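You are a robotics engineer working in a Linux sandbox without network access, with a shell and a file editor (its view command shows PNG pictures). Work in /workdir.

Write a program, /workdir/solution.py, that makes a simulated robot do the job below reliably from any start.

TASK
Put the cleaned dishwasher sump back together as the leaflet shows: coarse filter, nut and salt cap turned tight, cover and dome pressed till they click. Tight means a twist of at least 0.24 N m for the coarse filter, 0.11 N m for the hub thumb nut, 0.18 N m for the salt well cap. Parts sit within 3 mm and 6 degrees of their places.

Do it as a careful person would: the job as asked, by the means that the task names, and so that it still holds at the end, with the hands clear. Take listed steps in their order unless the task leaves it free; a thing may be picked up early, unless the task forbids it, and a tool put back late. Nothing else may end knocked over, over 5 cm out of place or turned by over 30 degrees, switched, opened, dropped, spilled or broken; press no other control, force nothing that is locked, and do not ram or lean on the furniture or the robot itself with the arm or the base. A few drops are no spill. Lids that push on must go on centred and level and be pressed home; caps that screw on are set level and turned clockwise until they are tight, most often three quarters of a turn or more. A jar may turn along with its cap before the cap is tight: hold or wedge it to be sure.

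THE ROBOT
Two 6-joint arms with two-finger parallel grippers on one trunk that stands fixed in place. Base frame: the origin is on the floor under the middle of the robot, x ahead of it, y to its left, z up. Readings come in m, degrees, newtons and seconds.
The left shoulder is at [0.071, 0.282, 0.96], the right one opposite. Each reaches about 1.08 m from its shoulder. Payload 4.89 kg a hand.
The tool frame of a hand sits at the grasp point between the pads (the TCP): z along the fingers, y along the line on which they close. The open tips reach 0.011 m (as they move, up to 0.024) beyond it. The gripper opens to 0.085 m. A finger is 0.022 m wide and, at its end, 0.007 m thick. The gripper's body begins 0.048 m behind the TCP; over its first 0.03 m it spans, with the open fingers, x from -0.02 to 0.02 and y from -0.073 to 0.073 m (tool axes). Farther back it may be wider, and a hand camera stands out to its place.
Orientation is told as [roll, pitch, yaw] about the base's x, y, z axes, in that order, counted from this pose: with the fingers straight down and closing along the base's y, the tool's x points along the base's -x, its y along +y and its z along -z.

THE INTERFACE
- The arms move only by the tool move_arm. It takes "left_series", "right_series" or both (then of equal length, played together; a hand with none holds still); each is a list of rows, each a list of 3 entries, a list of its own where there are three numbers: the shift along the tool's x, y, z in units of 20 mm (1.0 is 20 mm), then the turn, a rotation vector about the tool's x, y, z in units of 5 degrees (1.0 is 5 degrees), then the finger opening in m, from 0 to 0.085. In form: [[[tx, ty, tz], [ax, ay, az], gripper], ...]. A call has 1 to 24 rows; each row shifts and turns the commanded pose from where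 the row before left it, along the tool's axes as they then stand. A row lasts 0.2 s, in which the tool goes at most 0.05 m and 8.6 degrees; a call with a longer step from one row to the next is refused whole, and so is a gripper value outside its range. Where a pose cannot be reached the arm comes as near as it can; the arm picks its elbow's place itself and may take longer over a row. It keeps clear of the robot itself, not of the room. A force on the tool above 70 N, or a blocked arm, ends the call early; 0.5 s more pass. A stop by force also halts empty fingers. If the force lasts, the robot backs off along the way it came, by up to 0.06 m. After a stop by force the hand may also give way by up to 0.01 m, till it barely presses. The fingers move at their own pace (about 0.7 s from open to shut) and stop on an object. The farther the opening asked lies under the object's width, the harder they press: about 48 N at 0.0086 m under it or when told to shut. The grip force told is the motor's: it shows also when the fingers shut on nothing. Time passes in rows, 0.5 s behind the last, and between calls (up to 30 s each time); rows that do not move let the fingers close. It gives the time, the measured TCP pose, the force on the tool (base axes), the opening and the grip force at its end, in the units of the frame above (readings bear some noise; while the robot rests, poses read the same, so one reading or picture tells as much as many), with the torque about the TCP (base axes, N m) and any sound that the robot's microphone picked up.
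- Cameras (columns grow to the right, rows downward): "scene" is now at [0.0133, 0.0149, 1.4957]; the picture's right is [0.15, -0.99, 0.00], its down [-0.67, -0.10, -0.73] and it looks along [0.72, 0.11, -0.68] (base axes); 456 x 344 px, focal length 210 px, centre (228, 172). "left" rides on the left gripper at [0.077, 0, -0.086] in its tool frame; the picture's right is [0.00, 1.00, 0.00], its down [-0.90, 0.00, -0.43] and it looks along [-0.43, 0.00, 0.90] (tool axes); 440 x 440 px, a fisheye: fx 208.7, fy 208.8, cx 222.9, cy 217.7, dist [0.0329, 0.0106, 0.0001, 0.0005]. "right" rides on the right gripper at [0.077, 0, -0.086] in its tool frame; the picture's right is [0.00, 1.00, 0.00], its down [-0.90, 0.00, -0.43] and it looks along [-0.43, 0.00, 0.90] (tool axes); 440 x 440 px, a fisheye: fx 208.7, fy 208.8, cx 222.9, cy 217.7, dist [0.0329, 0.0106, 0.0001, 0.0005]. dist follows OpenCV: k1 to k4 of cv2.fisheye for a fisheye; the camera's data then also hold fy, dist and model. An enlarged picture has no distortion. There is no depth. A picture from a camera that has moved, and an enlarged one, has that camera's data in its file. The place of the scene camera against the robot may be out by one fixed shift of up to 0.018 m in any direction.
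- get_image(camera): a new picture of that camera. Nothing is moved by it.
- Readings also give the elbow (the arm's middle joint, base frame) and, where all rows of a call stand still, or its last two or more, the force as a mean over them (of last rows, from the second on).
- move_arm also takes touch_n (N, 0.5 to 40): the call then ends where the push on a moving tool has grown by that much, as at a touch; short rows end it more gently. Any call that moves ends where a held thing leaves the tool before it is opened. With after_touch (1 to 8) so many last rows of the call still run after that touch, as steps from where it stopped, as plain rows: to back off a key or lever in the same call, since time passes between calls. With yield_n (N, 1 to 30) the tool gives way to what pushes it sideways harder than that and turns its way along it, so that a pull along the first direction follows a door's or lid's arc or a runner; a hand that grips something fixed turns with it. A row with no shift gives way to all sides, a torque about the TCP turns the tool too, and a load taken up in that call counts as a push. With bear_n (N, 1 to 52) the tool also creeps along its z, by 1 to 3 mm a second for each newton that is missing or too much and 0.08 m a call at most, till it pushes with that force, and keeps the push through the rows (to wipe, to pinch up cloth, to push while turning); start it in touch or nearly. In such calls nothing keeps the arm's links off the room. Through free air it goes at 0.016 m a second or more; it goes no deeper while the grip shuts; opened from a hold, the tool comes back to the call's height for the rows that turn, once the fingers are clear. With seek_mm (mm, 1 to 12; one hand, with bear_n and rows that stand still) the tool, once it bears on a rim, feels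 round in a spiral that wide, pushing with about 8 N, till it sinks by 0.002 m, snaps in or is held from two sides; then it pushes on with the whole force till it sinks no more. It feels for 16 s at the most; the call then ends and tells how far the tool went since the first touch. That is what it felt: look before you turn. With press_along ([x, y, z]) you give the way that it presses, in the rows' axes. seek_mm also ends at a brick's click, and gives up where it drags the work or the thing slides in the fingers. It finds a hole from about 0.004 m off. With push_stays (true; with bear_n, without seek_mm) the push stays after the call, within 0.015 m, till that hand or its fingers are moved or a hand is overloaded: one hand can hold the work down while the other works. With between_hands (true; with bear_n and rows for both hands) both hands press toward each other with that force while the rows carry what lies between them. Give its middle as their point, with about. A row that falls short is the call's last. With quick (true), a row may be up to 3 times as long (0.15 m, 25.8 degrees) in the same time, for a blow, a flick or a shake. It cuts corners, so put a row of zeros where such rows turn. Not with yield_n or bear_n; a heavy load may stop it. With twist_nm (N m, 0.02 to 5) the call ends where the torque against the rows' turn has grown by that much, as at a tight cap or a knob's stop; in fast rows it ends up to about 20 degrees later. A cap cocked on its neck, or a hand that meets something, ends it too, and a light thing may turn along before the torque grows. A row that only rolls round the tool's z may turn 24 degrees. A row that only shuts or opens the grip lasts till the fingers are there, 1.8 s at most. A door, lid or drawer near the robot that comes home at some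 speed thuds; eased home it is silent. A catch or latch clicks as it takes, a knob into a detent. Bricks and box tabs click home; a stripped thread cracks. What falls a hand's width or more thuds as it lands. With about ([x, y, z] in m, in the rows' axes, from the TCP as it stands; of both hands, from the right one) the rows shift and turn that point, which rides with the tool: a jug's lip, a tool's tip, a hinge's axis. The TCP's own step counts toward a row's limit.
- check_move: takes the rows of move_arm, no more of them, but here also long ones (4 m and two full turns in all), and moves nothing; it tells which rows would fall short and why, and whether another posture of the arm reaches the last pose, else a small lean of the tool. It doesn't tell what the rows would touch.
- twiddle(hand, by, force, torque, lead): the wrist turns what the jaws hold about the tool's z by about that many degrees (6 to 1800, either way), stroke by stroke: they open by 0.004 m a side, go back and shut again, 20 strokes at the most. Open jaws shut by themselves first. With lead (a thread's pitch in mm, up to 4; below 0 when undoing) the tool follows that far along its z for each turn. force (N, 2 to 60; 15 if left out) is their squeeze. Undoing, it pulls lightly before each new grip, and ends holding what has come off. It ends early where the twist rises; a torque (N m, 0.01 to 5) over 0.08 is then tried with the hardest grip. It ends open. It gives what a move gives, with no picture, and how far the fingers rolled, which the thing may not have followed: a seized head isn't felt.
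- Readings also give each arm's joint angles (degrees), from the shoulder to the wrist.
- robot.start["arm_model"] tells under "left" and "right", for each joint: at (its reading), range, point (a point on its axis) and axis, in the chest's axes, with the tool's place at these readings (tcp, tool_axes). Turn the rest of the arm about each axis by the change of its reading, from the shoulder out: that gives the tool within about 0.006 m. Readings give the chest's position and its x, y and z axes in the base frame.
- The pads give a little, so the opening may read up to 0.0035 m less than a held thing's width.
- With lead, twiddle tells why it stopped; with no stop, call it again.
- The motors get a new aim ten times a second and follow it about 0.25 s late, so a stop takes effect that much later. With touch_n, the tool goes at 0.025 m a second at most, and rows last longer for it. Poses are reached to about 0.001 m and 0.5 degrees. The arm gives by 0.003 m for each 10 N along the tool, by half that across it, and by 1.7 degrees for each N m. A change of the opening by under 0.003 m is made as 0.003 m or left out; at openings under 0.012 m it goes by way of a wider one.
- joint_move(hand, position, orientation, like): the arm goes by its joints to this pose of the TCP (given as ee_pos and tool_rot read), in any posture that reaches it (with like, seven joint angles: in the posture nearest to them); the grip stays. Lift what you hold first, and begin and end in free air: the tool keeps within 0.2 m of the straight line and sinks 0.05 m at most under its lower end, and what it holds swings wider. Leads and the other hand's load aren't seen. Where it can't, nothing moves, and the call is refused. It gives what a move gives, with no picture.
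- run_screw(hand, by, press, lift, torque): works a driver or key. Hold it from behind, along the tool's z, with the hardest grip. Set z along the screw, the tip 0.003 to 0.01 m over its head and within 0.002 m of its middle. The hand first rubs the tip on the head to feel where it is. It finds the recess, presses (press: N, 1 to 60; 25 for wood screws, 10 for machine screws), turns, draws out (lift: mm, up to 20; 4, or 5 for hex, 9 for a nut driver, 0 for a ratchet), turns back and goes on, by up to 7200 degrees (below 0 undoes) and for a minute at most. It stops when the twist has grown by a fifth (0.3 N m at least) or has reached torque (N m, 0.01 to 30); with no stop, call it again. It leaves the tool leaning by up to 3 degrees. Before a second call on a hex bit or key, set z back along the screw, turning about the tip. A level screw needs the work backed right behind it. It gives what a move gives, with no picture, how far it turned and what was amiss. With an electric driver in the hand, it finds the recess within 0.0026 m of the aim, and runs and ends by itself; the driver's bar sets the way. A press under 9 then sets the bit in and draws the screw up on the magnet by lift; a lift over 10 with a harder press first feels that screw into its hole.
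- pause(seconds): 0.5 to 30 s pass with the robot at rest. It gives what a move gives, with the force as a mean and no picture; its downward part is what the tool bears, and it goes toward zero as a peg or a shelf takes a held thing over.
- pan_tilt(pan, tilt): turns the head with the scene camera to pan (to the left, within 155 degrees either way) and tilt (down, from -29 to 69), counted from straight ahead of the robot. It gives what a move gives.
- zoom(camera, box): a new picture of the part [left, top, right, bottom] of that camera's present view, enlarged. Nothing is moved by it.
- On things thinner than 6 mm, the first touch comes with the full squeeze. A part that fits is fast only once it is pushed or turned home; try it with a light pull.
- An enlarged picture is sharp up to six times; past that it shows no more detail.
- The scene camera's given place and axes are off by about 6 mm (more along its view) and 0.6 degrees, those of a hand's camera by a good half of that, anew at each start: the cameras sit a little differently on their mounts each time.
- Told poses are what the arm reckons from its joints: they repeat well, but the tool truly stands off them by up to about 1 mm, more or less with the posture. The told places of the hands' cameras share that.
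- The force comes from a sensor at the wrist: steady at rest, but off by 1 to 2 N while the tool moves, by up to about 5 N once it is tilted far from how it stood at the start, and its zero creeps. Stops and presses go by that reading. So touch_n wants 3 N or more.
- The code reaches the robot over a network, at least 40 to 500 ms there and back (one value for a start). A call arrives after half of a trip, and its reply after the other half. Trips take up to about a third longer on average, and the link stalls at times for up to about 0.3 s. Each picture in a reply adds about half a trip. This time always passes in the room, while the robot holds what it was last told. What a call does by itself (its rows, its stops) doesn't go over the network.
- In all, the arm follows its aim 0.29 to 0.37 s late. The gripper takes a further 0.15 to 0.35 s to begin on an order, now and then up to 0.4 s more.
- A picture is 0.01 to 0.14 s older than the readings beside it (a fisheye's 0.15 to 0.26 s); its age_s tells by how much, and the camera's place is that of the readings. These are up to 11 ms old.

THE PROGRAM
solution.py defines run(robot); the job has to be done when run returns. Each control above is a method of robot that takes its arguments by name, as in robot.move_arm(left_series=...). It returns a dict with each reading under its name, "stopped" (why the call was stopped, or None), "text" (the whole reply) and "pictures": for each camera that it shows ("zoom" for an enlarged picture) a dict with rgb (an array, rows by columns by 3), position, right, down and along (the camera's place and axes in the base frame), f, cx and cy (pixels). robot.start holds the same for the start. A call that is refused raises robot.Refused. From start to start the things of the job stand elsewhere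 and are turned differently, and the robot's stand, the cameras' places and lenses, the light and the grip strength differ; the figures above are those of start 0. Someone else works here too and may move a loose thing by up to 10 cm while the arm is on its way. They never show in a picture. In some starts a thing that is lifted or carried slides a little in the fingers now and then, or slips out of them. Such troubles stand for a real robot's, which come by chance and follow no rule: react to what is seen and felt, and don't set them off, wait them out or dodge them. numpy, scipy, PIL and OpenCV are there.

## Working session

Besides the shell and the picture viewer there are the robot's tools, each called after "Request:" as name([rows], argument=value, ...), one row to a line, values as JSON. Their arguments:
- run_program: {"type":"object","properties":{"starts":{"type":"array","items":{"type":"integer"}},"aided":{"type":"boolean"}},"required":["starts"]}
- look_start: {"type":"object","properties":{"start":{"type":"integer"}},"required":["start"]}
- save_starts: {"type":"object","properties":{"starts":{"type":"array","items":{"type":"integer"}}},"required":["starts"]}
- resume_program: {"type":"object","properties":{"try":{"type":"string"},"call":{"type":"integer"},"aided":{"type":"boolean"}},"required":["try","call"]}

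Start 0 reads:
time_s: 0.0
left_ee_pos: [0.5969, 0.3278, 1.0511]
left_tool_rot: [-0.1, -0.1, -0.1]
left_contact_force: [0.0, 0.0, 0.0]
left_ft_torque: [0.0, 0.0, 0.0]
left_finger_gap: 0.0851
left_finger_force: 0.1
left_joint angles: [-4.5, 6.2, 0.0, 97.0, 103.2, 89.9, -4.6]
left_elbow: [0.1059, 0.4171, 1.3829]
right_ee_pos: [0.5499, -0.1095, 1.1205]
right_tool_rot: [0.0, 0.0, 0.0]
right_contact_force: [0.0, 0.0, 0.0]
right_ft_torque: [0.0, 0.0, 0.0]
right_finger_gap: 0.0851
right_finger_force: 0.1
right_joint angles: [19.0, 9.8, 0.0, 82.6, 92.4, 90.0, 19.0]
right_elbow: [0.1262, -0.39, 1.3789]
chest position: [0.0001, 0.0001, 0.96]
chest axes: [[1.0, 0.0, 0.0], [0.0, 1.0, 0.0], [0.0, 0.0, 1.0]]
head pan, tilt: [8.5, 42.9]
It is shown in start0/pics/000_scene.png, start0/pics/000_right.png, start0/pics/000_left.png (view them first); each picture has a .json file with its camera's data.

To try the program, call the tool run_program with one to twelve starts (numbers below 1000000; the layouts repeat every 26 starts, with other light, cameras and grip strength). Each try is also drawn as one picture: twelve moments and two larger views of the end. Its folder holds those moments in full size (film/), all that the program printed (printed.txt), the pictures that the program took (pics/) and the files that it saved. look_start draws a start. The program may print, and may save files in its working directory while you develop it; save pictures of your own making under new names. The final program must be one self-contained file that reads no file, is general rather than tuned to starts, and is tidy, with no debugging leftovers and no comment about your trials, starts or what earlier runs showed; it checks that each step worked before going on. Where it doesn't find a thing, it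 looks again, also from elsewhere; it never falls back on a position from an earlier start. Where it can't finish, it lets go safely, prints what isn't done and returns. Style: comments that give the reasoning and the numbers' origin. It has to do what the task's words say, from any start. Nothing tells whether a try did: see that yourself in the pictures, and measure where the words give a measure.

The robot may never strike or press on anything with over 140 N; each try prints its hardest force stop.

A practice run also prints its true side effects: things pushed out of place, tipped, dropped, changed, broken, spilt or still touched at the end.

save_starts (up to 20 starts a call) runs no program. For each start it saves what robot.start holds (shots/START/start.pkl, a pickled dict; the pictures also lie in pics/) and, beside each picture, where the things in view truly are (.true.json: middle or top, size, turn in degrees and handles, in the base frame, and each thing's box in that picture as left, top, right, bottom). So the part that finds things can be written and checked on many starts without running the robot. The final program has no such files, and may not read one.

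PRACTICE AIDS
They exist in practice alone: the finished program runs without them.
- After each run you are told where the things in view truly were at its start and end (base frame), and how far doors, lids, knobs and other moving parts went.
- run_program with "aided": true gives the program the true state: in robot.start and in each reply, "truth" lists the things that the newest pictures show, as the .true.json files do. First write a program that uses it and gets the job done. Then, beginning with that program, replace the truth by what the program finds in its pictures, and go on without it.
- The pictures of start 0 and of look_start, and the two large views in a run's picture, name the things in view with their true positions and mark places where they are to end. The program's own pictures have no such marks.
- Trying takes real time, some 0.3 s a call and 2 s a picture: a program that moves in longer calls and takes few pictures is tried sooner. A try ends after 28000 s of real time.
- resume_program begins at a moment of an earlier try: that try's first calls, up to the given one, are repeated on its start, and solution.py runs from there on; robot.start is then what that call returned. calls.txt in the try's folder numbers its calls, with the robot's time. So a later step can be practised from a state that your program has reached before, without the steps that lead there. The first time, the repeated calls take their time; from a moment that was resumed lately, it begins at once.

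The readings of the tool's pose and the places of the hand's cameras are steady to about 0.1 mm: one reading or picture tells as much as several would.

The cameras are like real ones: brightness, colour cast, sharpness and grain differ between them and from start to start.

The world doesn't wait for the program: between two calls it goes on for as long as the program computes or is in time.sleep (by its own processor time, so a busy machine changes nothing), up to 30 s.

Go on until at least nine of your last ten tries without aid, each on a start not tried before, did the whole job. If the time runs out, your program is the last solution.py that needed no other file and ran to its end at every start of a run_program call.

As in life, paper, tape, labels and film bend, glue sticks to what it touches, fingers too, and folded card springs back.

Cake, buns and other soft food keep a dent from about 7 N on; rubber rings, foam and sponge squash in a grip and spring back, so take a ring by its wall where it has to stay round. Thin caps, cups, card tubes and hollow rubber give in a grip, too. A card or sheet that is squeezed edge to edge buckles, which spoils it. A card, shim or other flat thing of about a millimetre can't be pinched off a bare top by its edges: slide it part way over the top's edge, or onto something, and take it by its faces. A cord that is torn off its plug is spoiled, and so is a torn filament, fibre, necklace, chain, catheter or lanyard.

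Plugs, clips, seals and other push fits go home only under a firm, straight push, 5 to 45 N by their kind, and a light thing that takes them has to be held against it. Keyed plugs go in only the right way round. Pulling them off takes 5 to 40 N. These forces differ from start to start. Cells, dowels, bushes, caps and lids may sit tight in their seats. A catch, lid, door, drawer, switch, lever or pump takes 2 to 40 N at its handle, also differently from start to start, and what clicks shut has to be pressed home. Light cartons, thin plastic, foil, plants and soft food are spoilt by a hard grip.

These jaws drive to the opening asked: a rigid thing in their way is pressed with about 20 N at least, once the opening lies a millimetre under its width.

```bash
cd /workdir; ls -laR . | head -50; nproc; free -g; python3 -c "import numpy, scipy, cv2, PIL; print(numpy.__version__, scipy.__version__, cv2.__version__)"; cat start0/pics/*.json
```

```text
.:
total 16
drwxr-xr-x  4 agent agent 4096 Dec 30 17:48 .
drwxr-xr-x 22 root  root  4096 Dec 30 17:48 ..
drwxr-xr-x  2 agent agent 4096 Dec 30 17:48 pics
drwxr-xr-x  3 agent agent 4096 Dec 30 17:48 start0

./pics:
total 8
drwxr-xr-x 2 agent agent 4096 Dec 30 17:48 .
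drwxr-xr-x 4 agent agent 4096 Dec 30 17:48 ..

./start0:
total 12
drwxr-xr-x 3 agent agent 4096 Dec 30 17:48 .
drwxr-xr-x 4 agent agent 4096 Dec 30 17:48 ..
drwxr-xr-x 2 agent agent 4096 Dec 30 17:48 pics

./start0/pics:
total 768
drwxr-xr-x 2 agent agent   4096 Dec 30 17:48 .
drwxr-xr-x 3 agent agent   4096 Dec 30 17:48 ..
-rw-r--r-- 1 agent agent    270 Jan  1  1970 000_left.json
-rw-r--r-- 1 agent agent 295175 Jan  1  1970 000_left.png
-rw-r--r-- 1 agent agent    271 Jan  1  1970 000_right.json
-rw-r--r-- 1 agent agent 239475 Jan  1  1970 000_right.png
-rw-r--r-- 1 agent agent    197 Jan  1  1970 000_scene.json
-rw-r--r-- 1 agent agent 221687 Jan  1  1970 000_scene.png
2
               total        used        free      shared  buff/cache   available
Mem:               3           0           3           0           0           3
Swap:              0           0           0
2.3.5 1.16.1 4.12.0
{"position": [0.5199, 0.3275, 1.1377], "right": [-0.0008, 1.0, -0.0011], "down": [0.9023, 0.0012, 0.431], "along": [0.431, -0.0007, -0.9023], "f": 208.7, "cx": 222.9, "cy": 217.7, "fy": 208.8, "dist": [0.0329, 0.0106, 0.0001, 0.0005], "model": "fisheye", "age_s": 0.195}{"position": [0.4738, -0.1096, 1.2076], "right": [-0.0019, 1.0, 0.0007], "down": [0.9027, 0.0015, 0.4305], "along": [0.4304, 0.0014, -0.9027], "f": 208.7, "cx": 222.9, "cy": 217.7, "fy": 208.8, "dist": [0.0329, 0.0106, 0.0001, 0.0005], "model": "fisheye", "age_s": 0.219}{"position": [0.0133, 0.0149, 1.4957], "right": [0.1485, -0.9889, 0.0], "down": [-0.6736, -0.1012, -0.7321], "along": [0.724, 0.1087, -0.6811], "f": 210.0, "cx": 228.0, "cy": 172.0, "age_s": 0.033}
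```

View /workdir/start0/pics/000_scene.png

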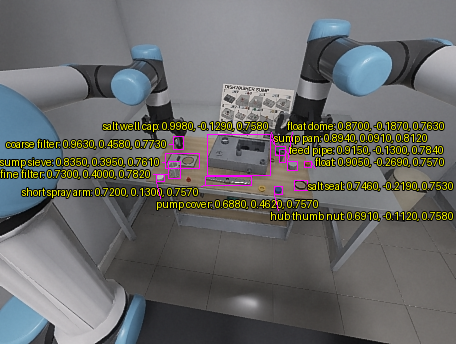

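View /workdir/start0/pics/000_right.png

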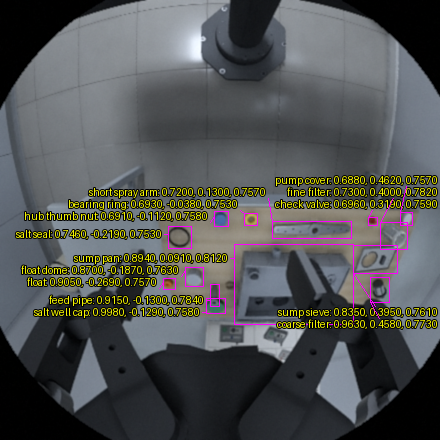

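View /workdir/start0/pics/000_left.png

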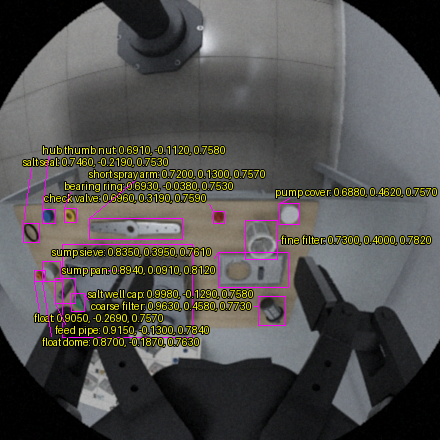

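Request:
save_starts(starts=[0,1,2,3,4,5,6,7,8,9,10,11,12])

```text
shots/0: start.pkl, pics/000_scene.true.json, pics/000_right.true.json, pics/000_left.true.json
shots/1: start.pkl, pics/000_scene.true.json, pics/000_right.true.json, pics/000_left.true.json
shots/2: start.pkl, pics/000_scene.true.json, pics/000_right.true.json, pics/000_left.true.json
shots/3: start.pkl, pics/000_scene.true.json, pics/000_right.true.json, pics/000_left.true.json
shots/4: start.pkl, pics/000_scene.true.json, pics/000_right.true.json, pics/000_left.true.json
shots/5: start.pkl, pics/000_scene.true.json, pics/000_right.true.json, pics/000_left.true.json
shots/6: start.pkl, pics/000_scene.true.json, pics/000_right.true.json, pics/000_left.true.json
shots/7: start.pkl, pics/000_scene.true.json, pics/000_right.true.json, pics/000_left.true.json
shots/8: start.pkl, pics/000_scene.true.json, pics/000_right.true.json, pics/000_left.true.json
shots/9: start.pkl, pics/000_scene.true.json, pics/000_right.true.json, pics/000_left.true.json
shots/10: start.pkl, pics/000_scene.true.json, pics/000_right.true.json, pics/000_left.true.json
shots/11: start.pkl, pics/000_scene.true.json, pics/000_right.true.json, pics/000_left.true.json
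shots/12: start.pkl, pics/000_scene.true.json, pics/000_right.true.json, pics/000_left.true.json
```

Request:
look_start(start=1)

```text
time_s: 0.0
left_ee_pos: [0.5327, 0.1741, 1.0989]
left_tool_rot: [0.0, 0.0, -0.1]
left_contact_force: [0.0, 0.0, 0.0]
left_ft_torque: [0.0, 0.0, 0.0]
left_finger_gap: 0.0852
left_finger_force: 0.1
left_joint angles: [12.9, 3.5, 0.0, 92.8, 96.3, 90.0, 12.9]
left_elbow: [0.0839, 0.4068, 1.384]
right_ee_pos: [0.558, -0.2311, 1.0201]
right_tool_rot: [0.0, 0.0, 0.0]
right_contact_force: [0.0, 0.0, 0.0]
right_ft_torque: [0.0, 0.0, 0.0]
right_finger_gap: 0.0852
right_finger_force: 0.0
right_joint angles: [6.2, 5.8, 0.0, 102.1, 107.9, 90.0, 6.2]
right_elbow: [0.1019, -0.4078, 1.3831]
chest position: [-0.0001, 0.0001, 0.9599]
chest axes: [[1.0, -0.0004, 0.0], [0.0004, 1.0, 0.0], [0.0, 0.0, 1.0]]
head pan, tilt: [6.1, 45.2]
pictures: runs/002_start1/pics/000_scene.png, runs/002_start1/pics/000_right.png, runs/002_start1/pics/000_left.png
```

```bash
cd /workdir; ls -R shots/0 runs; cat shots/0/pics/000_right.true.json; echo; python3 -c "
import pickle
d=pickle.load(open('shots/0/start.pkl','rb'))
for k,v in d.items():
    if k=='pictures':
        for c,p in v.items(): print(c,{a:(b if a!='rgb' else b.shape) for a,b in p.items()})
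    else: print(k,v)
"
```

```text
runs:
002_start1

runs/002_start1:
pics

runs/002_start1/pics:
000_left.json
000_left.png
000_right.json
000_right.png
000_scene.json
000_scene.png

shots/0:
pics
start.pkl

shots/0/pics:
000_left.json
000_left.png
000_left.true.json
000_right.json
000_right.png
000_right.true.json
000_scene.json
000_scene.png
000_scene.true.json
{"time_s": 0.0, "things": [{"name": "sump pan", "centre": [0.894, 0.091, 0.812], "size": [0.3, 0.244, 0.127], "yaw": 86.0, "tilt": 0, "foot_top_z": [0.749, 0.876], "box": [234, 244, 353, 324]}, {"name": "check valve", "centre": [0.696, 0.319, 0.759], "size": [0.023, 0.023, 0.021], "yaw": -54.0, "tilt": 0, "foot_top_z": [0.749, 0.77], "box": [368, 217, 377, 225]}, {"name": "sump sieve", "centre": [0.835, 0.395, 0.761], "size": [0.158, 0.098, 0.024], "yaw": -90.0, "tilt": 0, "foot_top_z": [0.749, 0.773], "box": [353, 245, 397, 273]}, {"name": "fine filter", "centre": [0.73, 0.4, 0.782], "size": [0.051, 0.051, 0.066], "yaw": -90.0, "tilt": 0, "foot_top_z": [0.749, 0.815], "box": [380, 222, 407, 249]}, {"name": "bearing ring", "centre": [0.693, -0.038, 0.753], "size": [0.032, 0.032, 0.008], "yaw": -115.0, "tilt": 0, "foot_top_z": [0.749, 0.757], "box": [244, 213, 257, 225]}, {"name": "short spray arm", "centre": [0.72, 0.13, 0.757], "size": [0.224, 0.04, 0.016], "yaw": -90.0, "tilt": 0, "foot_top_z": [0.749, 0.765], "box": [272, 221, 351, 238]}, {"name": "float", "centre": [0.905, -0.269, 0.757], "size": [0.03, 0.03, 0.016], "yaw": 119.0, "tilt": 0, "foot_top_z": [0.749, 0.765], "box": [163, 278, 175, 289]}, {"name": "salt seal", "centre": [0.746, -0.219, 0.753], "size": [0.058, 0.058, 0.008], "yaw": 67.0, "tilt": 0, "foot_top_z": [0.749, 0.757], "box": [168, 226, 191, 248]}, {"name": "feed pipe", "centre": [0.915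, -0.13, 0.784], "size": [0.024, 0.024, 0.07], "yaw": 93.0, "tilt": 0, "foot_top_z": [0.749, 0.819], "box": [210, 284, 219, 306]}, {"name": "pump cover", "centre": [0.688, 0.462, 0.757], "size": [0.039, 0.039, 0.016], "yaw": 83.0, "tilt": 0, "foot_top_z": [0.749, 0.764], "box": [400, 212, 412, 225]}, {"name": "coarse filter", "centre": [0.963, 0.458, 0.773], "size": [0.053, 0.053, 0.07], "yaw": -146.0, "tilt": 83, "foot_top_z": [0.743, 0.804], "box": [370, 277, 389, 302]}, {"name": "hub thumb nut", "centre": [0.691, -0.112, 0.758], "size": [0.032, 0.032, 0.018], "yaw": 20.0, "tilt": 0, "foot_top_z": [0.749, 0.767], "box": [214, 211, 228, 226]}, {"name": "float dome", "centre": [0.87, -0.187, 0.763], "size": [0.044, 0.044, 0.029], "yaw": 172.0, "tilt": 0, "foot_top_z": [0.749, 0.778], "box": [185, 267, 203, 286]}, {"name": "salt well cap", "centre": [0.998, -0.129, 0.758], "size": [0.058, 0.058, 0.019], "yaw": -128.0, "tilt": 0, "foot_top_z": [0.749, 0.768], "box": [206, 298, 225, 313]}]}
stopped None
text time_s: 0.0
left_ee_pos: [0.5969, 0.3278, 1.0511]
left_tool_rot: [-0.1, -0.1, -0.1]
left_contact_force: [0.0, 0.0, 0.0]
left_ft_torque: [0.0, 0.0, 0.0]
left_finger_gap: 0.0851
left_finger_force: 0.1
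left_joint angles: [-4.5, 6.2, 0.0, 97.0, 103.2, 89.9, -4.6]
left_elbow: [0.1059, 0.4171, 1.3829]
right_ee_pos: [0.5499, -0.1095, 1.1205]
right_tool_rot: [0.0, 0.0, 0.0]
right_contact_force: [0.0, 0.0, 0.0]
right_ft_torque: [0.0, 0.0, 0.0]
right_finger_gap: 0.0851
right_finger_force: 0.1
right_joint angles: [19.0, 9.8, 0.0, 82.6, 92.4, 90.0, 19.0]
right_elbow: [0.1262, -0.39, 1.3789]
chest position: [0.0001, 0.0001, 0.96]
chest axes: [[1.0, 0.0, 0.0], [0.0, 1.0, 0.0], [0.0, 0.0, 1.0]]
head pan, tilt: [8.5, 42.9]
time_s 0.0
left_ee_pos [0.5969, 0.3278, 1.0511]
left_tool_rot [-0.1, -0.1, -0.1]
left_contact_force [0.0, 0.0, 0.0]
left_ft_torque [0.0, 0.0, 0.0]
left_finger_gap 0.0851
left_finger_force 0.1
left_joint angles [-4.5, 6.2, 0.0, 97.0, 103.2, 89.9, -4.6]
left_elbow [0.1059, 0.4171, 1.3829]
right_ee_pos [0.5499, -0.1095, 1.1205]
right_tool_rot [0.0, 0.0, 0.0]
right_contact_force [0.0, 0.0, 0.0]
right_ft_torque [0.0, 0.0, 0.0]
right_finger_gap 0.0851
right_finger_force 0.1
right_joint angles [19.0, 9.8, 0.0, 82.6, 92.4, 90.0, 19.0]
right_elbow [0.1262, -0.39, 1.3789]
chest position [0.0001, 0.0001, 0.96]
chest axes [[1.0, 0.0, 0.0], [0.0, 1.0, 0.0], [0.0, 0.0, 1.0]]
head pan, tilt [8.5, 42.9]
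scene {'position': array([0.0133, 0.0149, 1.4957]), 'right': array([ 0.1485, -0.9889,  0.    ]), 'down': array([-0.6736, -0.1012, -0.7321]), 'along': array([ 0.724 ,  0.1087, -0.6811]), 'f': 210.0, 'cx': 228.0, 'cy': 172.0, 'age_s': 0.033, 'rgb': (344, 456, 3)}
right {'position': array([ 0.4738, -0.1096,  1.2076]), 'right': array([-1.9e-03,  1.0e+00,  7.0e-04]), 'down': array([0.9027, 0.0015, 0.4305]), 'along': array([ 0.4304,  0.0014, -0.9027]), 'f': 208.7, 'cx': 222.9, 'cy': 217.7, 'fy': 208.8, 'dist': array([0.0329, 0.0106, 0.0001, 0.0005]), 'model': 'fisheye', 'age_s': 0.219, 'rgb': (440, 440, 3)}
left {'position': array([0.5199, 0.3275, 1.1377]), 'right': array([-8.0e-04,  1.0e+00, -1.1e-03]), 'down': array([0.9023, 0.0012, 0.431 ]), 'along': array([ 4.310e-01, -7.000e-04, -9.023e-01]), 'f': 208.7, 'cx': 222.9, 'cy': 217.7, 'fy': 208.8, 'dist': array([0.0329, 0.0106, 0.0001, 0.0005]), 'model': 'fisheye', 'age_s': 0.195, 'rgb': (440, 440, 3)}
arm_model {'left': {'at': [-4.53, 6.22, 0.0, 96.95, 103.23, 89.92, -4.59], 'range': [[-170.0, 170.0], [-95.0, 112.0], [0.0, 0.0], [2.0, 164.0], [-66.0, 273.0], [-170.0, 170.0], [-175.0, 175.0]], 'point': [[0.06, 0.42, 0.0], [0.0709, 0.2824, 0.0], [0.0709, 0.2824, 0.0], [0.1064, 0.4167, 0.4225], [0.4869, 0.4468, 0.3332], [0.497, 0.3202, 0.3332], [0.5967, 0.3279, 0.2333]], 'axis': [[0.0, 0.0, -1.0], [-0.0789, 0.9969, 0.0], [0.0, 0.0, 0.0], [-0.0789, 0.9969, 0.0], [0.0789, -0.9969, 0.0], [0.9969, 0.0789, 0.0009], [-0.001, 0.0012, 1.0]], 'slides': [False, False, False, False, False, False, False], 'tcp': [0.5969, 0.3278, 0.0912], 'tool_axes': [[-1.0, 0.0011, -0.001], [0.0011, 1.0, -0.0012], [0.001, -0.0012, -1.0]]}, 'right': {'at': [19.0, 9.8, 0.0, 82.59, 92.41, 89.96, 18.99], 'range': [[-170.0, 170.0], [-95.0, 112.0], [0.0, 0.0], [2.0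, 164.0], [-66.0, 273.0], [-170.0, 170.0], [-175.0, 175.0]], 'point': [[0.06, -0.42, 0.0], [0.0151, -0.2895, 0.0], [0.0151, -0.2895, 0.0], [0.1261, -0.3898, 0.4188], [0.4965, -0.2623, 0.4025], [0.4551, -0.1423, 0.4025], [0.5497, -0.1096, 0.3025]], 'axis': [[0.0, 0.0, 1.0], [-0.3255, 0.9455, 0.0], [0.0, 0.0, 0.0], [-0.3255, 0.9455, 0.0], [0.3255, -0.9455, 0.0], [-0.9455, -0.3255, -0.0003], [0.0001, 0.0007, -1.0]], 'slides': [False, False, False, False, False, False, False], 'tcp': [0.5497, -0.1095, 0.1604], 'tool_axes': [[-1.0, 0.0, -0.0001], [0.0, 1.0, 0.0007], [0.0001, 0.0007, -1.0]]}}
```

View /workdir/runs/002_start1/pics/000_scene.png

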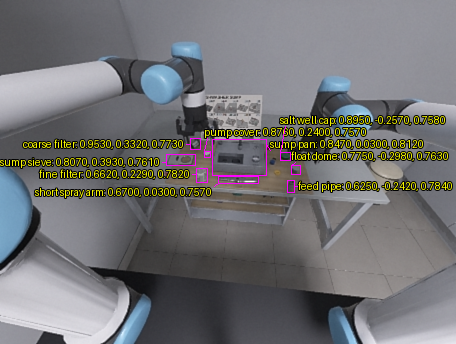

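```bash
cd /workdir; cat > solution.py <<'EOF'
import numpy as np
def run(robot):
    print([m for m in dir(robot) if not m.startswith('_')])
    for box in ([215,78,305,140],[218,82,262,112],[256,82,300,112],[218,105,262,135],[256,105,300,135],[200,125,280,185],[150,130,215,190],[262,135,325,198]):
        r=robot.zoom(camera='scene',box=box)
        print(r['text']); p=r['pictures']['zoom']; print({k:(v if k!='rgb' else v.shape) for k,v in p.items()})
    print(r.keys())
    print(r.get('truth'))
    print(robot.start.get('truth'))
EOF
```

```text
(no output)
```

Request:
run_program(starts=[0], aided=true)

```text
start 0: the program ran to its end; ended at 1 s after 8 calls; force stops 0; side effects: none; picture: runs/003_start0/film.png
truly, at the start (base frame, m): sump pan middle [0.894, 0.091, 0.812], turned 86.0 degrees; check valve middle [0.696, 0.319, 0.759], turned -54.0 degrees; sump sieve middle [0.835, 0.395, 0.761], turned -90.0 degrees; fine filter middle [0.73, 0.4, 0.782], turned -90.0 degrees; bearing ring middle [0.693, -0.038, 0.753], turned -115.0 degrees; short spray arm middle [0.72, 0.13, 0.757], turned -90.0 degrees; float middle [0.905, -0.269, 0.757], turned 119.0 degrees; salt seal middle [0.746, -0.219, 0.753], turned 67.0 degrees; feed pipe middle [0.915, -0.13, 0.784], turned 93.0 degrees; pump cover middle [0.688, 0.462, 0.757], turned 83.0 degrees; coarse filter middle [0.963, 0.458, 0.773], turned -146.0 degrees; hub thumb nut middle [0.691, -0.112, 0.758], turned 20.0 degrees; float dome middle [0.87, -0.187, 0.763], turned 172.0 degrees; salt well cap middle [0.998, -0.129, 0.758], turned -128.0 degrees
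truly, at the end (base frame, m): sump pan middle [0.894, 0.091, 0.812], turned 86.0 degrees; check valve middle [0.696, 0.319, 0.759], turned -54.0 degrees; sump sieve middle [0.835, 0.395, 0.761], turned -90.0 degrees; fine filter middle [0.73, 0.4, 0.782], turned -90.0 degrees; bearing ring middle [0.693, -0.038, 0.753], turned -115.0 degrees; short spray arm middle [0.72, 0.13, 0.757], turned -90.0 degrees; float middle [0.905, -0.269, 0.757], turned 119.0 degrees; salt seal middle [0.746, -0.219, 0.753], turned 67.0 degrees; feed pipe middle [0.915, -0.13, 0.784], turned 93.0 degrees; pump cover middle [0.688, 0.462, 0.757], turned 83.0 degrees; coarse filter middle [0.963, 0.458, 0.773], turned -146.0 degrees; hub thumb nut middle [0.691, -0.112, 0.758], turned 20.0 degrees; float dome middle [0.87, -0.187, 0.763], turned 172.0 degrees; salt well cap middle [0.998, -0.129, 0.758], turned -128.0 degrees
, 'yaw': -146.0, 'tilt': 83, 'foot_top_z': [0.743, 0.804]}, {'name': 'hub thumb nut', 'centre': [0.691, -0.112, 0.758], 'size': [0.032, 0.032, 0.018], 'yaw': 20.0, 'tilt': 0, 'foot_top_z': [0.749, 0.767]}, {'name': 'float dome', 'centre': [0.87, -0.187, 0.763], 'size': [0.044, 0.044, 0.029], 'yaw': 172.0, 'tilt': 0, 'foot_top_z': [0.749, 0.778]}, {'name': 'salt well cap', 'centre': [0.998, -0.129, 0.758], 'size': [0.058, 0.058, 0.019], 'yaw': -128.0, 'tilt': 0, 'foot_top_z': [0.749, 0.768]}]
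[{'name': 'sump pan', 'centre': [0.894, 0.091, 0.812], 'size': [0.3, 0.244, 0.127], 'yaw': 86.0, 'tilt': 0, 'foot_top_z': [0.749, 0.876]}, {'name': 'check valve', 'centre': [0.696, 0.319, 0.759], 'size': [0.023, 0.023, 0.021], 'yaw': -54.0, 'tilt': 0, 'foot_top_z': [0.749, 0.77]}, {'name': 'sump sieve', 'centre': [0.835, 0.395, 0.761], 'size': [0.158, 0.098, 0.024], 'yaw': -90.0, 'tilt': 0, 'foot_top_z': [0.749, 0.773]}, {'name': 'fine filter', 'centre': [0.73, 0.4, 0.782], 'size': [0.051, 0.051, 0.066], 'yaw': -90.0, 'tilt': 0, 'foot_top_z': [0.749, 0.815]}, {'name': 'bearing ring', 'centre': [0.693, -0.038, 0.753], 'size': [0.032, 0.032, 0.008], 'yaw': -115.0, 'tilt': 0, 'foot_top_z': [0.749, 0.757]}, {'name': 'short spray arm', 'centre': [0.72, 0.13, 0.757], 'size': [0.224, 0.04, 0.016], 'yaw': -90.0, 'tilt': 0, 'foot_top_z': [0.749, 0.765]}, {'name': 'float', 'centre': [0.905, -0.269, 0.757], 'size': [0.03, 0.03, 0.016], 'yaw': 119.0, 'tilt': 0, 'foot_top_z': [0.749, 0.765]}, {'name': 'salt seal', 'centre': [0.746, -0.219, 0.753], 'size': [0.058, 0.058, 0.008], 'yaw': 67.0, 'tilt': 0, 'foot_top_z': [0.749, 0.757]}, {'name': 'feed pipe', 'centre': [0.915, -0.13, 0.784], 'size': [0.024, 0.024, 0.07], 'yaw': 93.0, 'tilt': 0, 'foot_top_z': [0.749, 0.819]}, {'name': 'pump cover', 'centre': [0.688, 0.462, 0.757], 'size': [0.039, 0.039, 0.016], 'yaw': 83.0, 'tilt': 0, 'foot_top_z': [0.749, 0.764]}, {'name': 'coarse filter', 'centre': [0.963, 0.458, 0.773], 'size': [0.053, 0.053, 0.07], 'yaw': -146.0, 'tilt': 83, 'foot_top_z': [0.743, 0.804]}, {'name': 'hub thumb nut', 'centre': [0.691, -0.112, 0.758], 'size': [0.032, 0.032, 0.018], 'yaw': 20.0, 'tilt': 0, 'foot_top_z': [0.749, 0.767]}, {'name': 'float dome', 'centre': [0.87, -0.187, 0.763], 'size': [0.044, 0.044, 0.029], 'yaw':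 172.0, 'tilt': 0, 'foot_top_z': [0.749, 0.778]}, {'name': 'salt well cap', 'centre': [0.998, -0.129, 0.758], 'size': [0.058, 0.058, 0.019], 'yaw': -128.0, 'tilt': 0, 'foot_top_z': [0.749, 0.768]}]
```

```bash
cd /workdir; ls -R runs/003_start0; head -c 3000 runs/003_start0/printed.txt; cat runs/003_start0/calls.txt
```

```text
runs/003_start0:
calls.txt
film
film.png
pics
printed.txt
solution.py

runs/003_start0/film:
00_0s.png
01_0s.png
02_0s.png
03_0s.png
04_0s.png
05_0s.png
06_1s.png
07_1s.png
08_1s.png
09_1s.png
10_1s.png
11_1s.png

runs/003_start0/pics:
000_left.json
000_left.png
000_right.json
000_right.png
000_scene.json
000_scene.png
001_zoom.json
001_zoom.png
002_zoom.json
002_zoom.png
003_zoom.json
003_zoom.png
004_zoom.json
004_zoom.png
005_zoom.json
005_zoom.png
006_zoom.json
006_zoom.png
007_zoom.json
007_zoom.png
008_zoom.json
008_zoom.png
['Refused', 'start']
5.07 times; it has an f, cx and cy of its own
{'position': array([0.0133, 0.0149, 1.4957]), 'right': array([ 0.1485, -0.9889,  0.    ]), 'down': array([-0.6736, -0.1012, -0.7321]), 'along': array([ 0.724 ,  0.1087, -0.6812]), 'f': 1063.8, 'cx': 65.9, 'cy': 491.2, 'age_s': 0.027, 'rgb': (344, 456, 3)}
10.36 times; it has an f, cx and cy of its own
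{'position': array([0.0133, 0.0149, 1.4957]), 'right': array([ 0.1485, -0.9889,  0.    ]), 'down': array([-0.6736, -0.1012, -0.7321]), 'along': array([ 0.724 ,  0.1087, -0.6811]), 'f': 2175.9, 'cx': 103.6, 'cy': 949.3, 'age_s': 0.03, 'rgb': (344, 456, 3)}
10.36 times; it has an f, cx and cy of its own
{'position': array([0.0133, 0.0149, 1.4957]), 'right': array([ 0.1485, -0.9889,  0.    ]), 'down': array([-0.6736, -0.1012, -0.7321]), 'along': array([ 0.724 ,  0.1087, -0.6812]), 'f': 2175.9, 'cx': -290.2, 'cy': 949.3, 'age_s': 0.034, 'rgb': (344, 456, 3)}
10.36 times; it has an f, cx and cy of its own
{'position': array([0.0133, 0.0149, 1.4957]), 'right': array([ 0.1485, -0.9889,  0.    ]), 'down': array([-0.6736, -0.1012, -0.7321]), 'along': array([ 0.724 ,  0.1087, -0.6812]), 'f': 2175.9, 'cx': 103.6, 'cy': 710.9, 'age_s': 0.038, 'rgb': (344, 456, 3)}
10.36 times; it has an f, cx and cy of its own
{'position': array([0.0133, 0.0149, 1.4957]), 'right': array([ 0.1485, -0.9889,  0.    ]), 'down': array([-0.6736, -0.1012, -0.7321]), 'along': array([ 0.724 ,  0.1087, -0.6812]), 'f': 2175.9, 'cx': -290.2, 'cy': 710.9, 'age_s': 0.032, 'rgb': (344, 456, 3)}
5.70 times; it has an f, cx and cy of its own
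{'position': array([0.0133, 0.0149, 1.4957]), 'right': array([ 0.1485, -0.9889,  0.    ]), 'down': array([-0.6736, -0.1012, -0.7321]), 'along': array([ 0.724 ,  0.1087, -0.6811]), 'f': 1196.8, 'cx': 159.6, 'cy': 268.9, 'age_s': 0.039, 'rgb': (344, 456, 3)}
5.73 times; it has an f, cx and cy of its own
{'position': array([0.0133, 0.0149, 1.4957]), 'right': array([ 0.1485, -0.9889,  0.    ]), 'down': array([-0.6736, -0.1012, -0.7321]), 'along': array([ 0.724 ,  0.1087, -0.6812]), 'f': 1203.8, 'cx': 488.9, 'cy': 240.8, 'age_s': 0.033, 'rgb': (344, 456, 3)}
5.46 times; it has an f, cx and cy of its own
{'position': array([0.0133, 0.0149, 1.4957]), 'right': array([ 0.1485, -0.9889,  0.    ]), 'down': array([-0.6736, -0.1012, -0.7321]), 'along': array([ 0.724 ,  0.1087, -0.6812]), 'f': 1146.4, 'cx': -129.7, 'cy': 202.0, 'age_s': 0.047, 'rgb': (344, 456, 3)}
dict_keys(['stopped', 'text', '5.46 times; it has an f, cx and cy of its own', 'truth', 'pictures'])
[{'name': 'sump pan', 'centre': [0.894, 0.091, 0.812], 'size': [0.3, 0.244, 0.127], 'yaw': 86.0, 'tilt': 0, 'foot_top_z': [0.749, 0.876]}, {'name': 'check valve', 'centre': [0.696, 0.319, 0.759], 'size': [0.023, 0.023, 0.021], 'yaw': -54.0, 'tilt': 0, 'foot_top_z': [0.749, 0.77]}, {'name': 'sump sieve', 'centre': [0.835, 0.395, 0.761], 'size': [0.158, 0.098, 0.024], 'yaw': -90.0, 'tilt': 0, 'foot_top_z': [0.749, 0.773]}, {'name': 'fine filter', 1 0.1 s zoom
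2 0.2 s zoom
3 0.4 s zoom
4 0.6 s zoom
5 0.7 s zoom
6 0.9 s zoom
7 1.0 s zoom
8 1.2 s zoom
```

View /workdir/runs/003_start0/film.png

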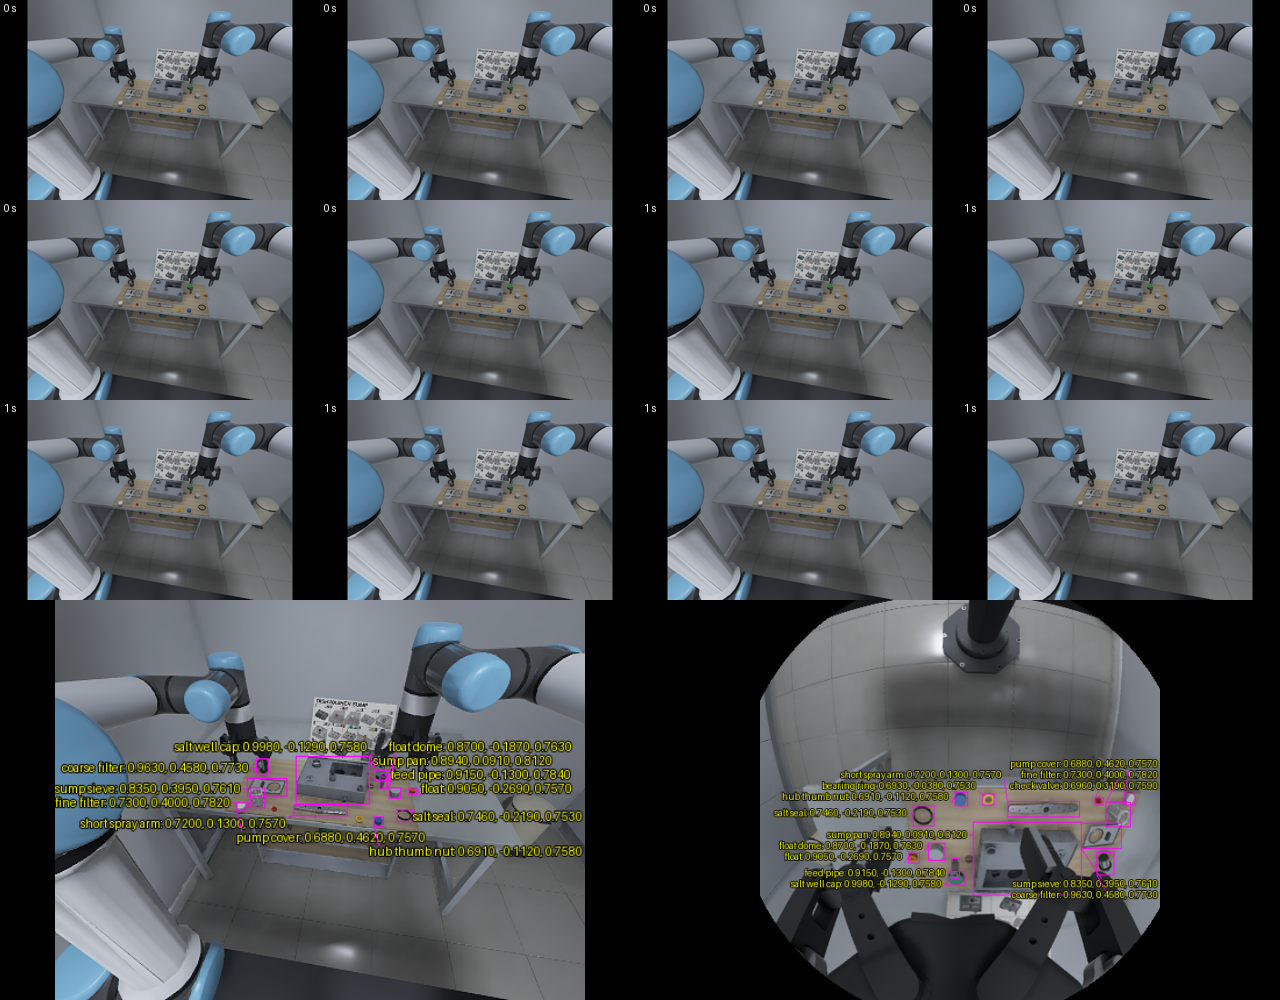

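```bash
cd /workdir; mkdir -p tools view; cat > tools/mont.py <<'EOF'
import sys, cv2, numpy as np
# usage: mont.py out cols scale files...
out, cols, sc = sys.argv[1], int(sys.argv[2]), float(sys.argv[3])
ims=[]
for f in sys.argv[4:]:
    im=cv2.imread(f); im=cv2.resize(im,None,fx=sc,fy=sc,interpolation=cv2.INTER_CUBIC if sc>1 else cv2.INTER_AREA)
    cv2.putText(im,f.split('/')[-1][:-4],(3,14),0,0.45,(0,255,255),1)
    ims.append(im)
h=max(i.shape[0] for i in ims); w=max(i.shape[1] for i in ims)
rows=(len(ims)+cols-1)//cols
M=np.zeros((rows*h,cols*w,3),np.uint8)
for k,i in enumerate(ims):
    r,c=divmod(k,cols); M[r*h:r*h+i.shape[0],c*w:c*w+i.shape[1]]=i
cv2.imwrite(out,M)
EOF
P=runs/003_start0/pics; python3 tools/mont.py view/a.png 2 1.6 $P/001_zoom.png $P/006_zoom.png $P/007_zoom.png $P/008_zoom.png
```

```text
(no output)
```

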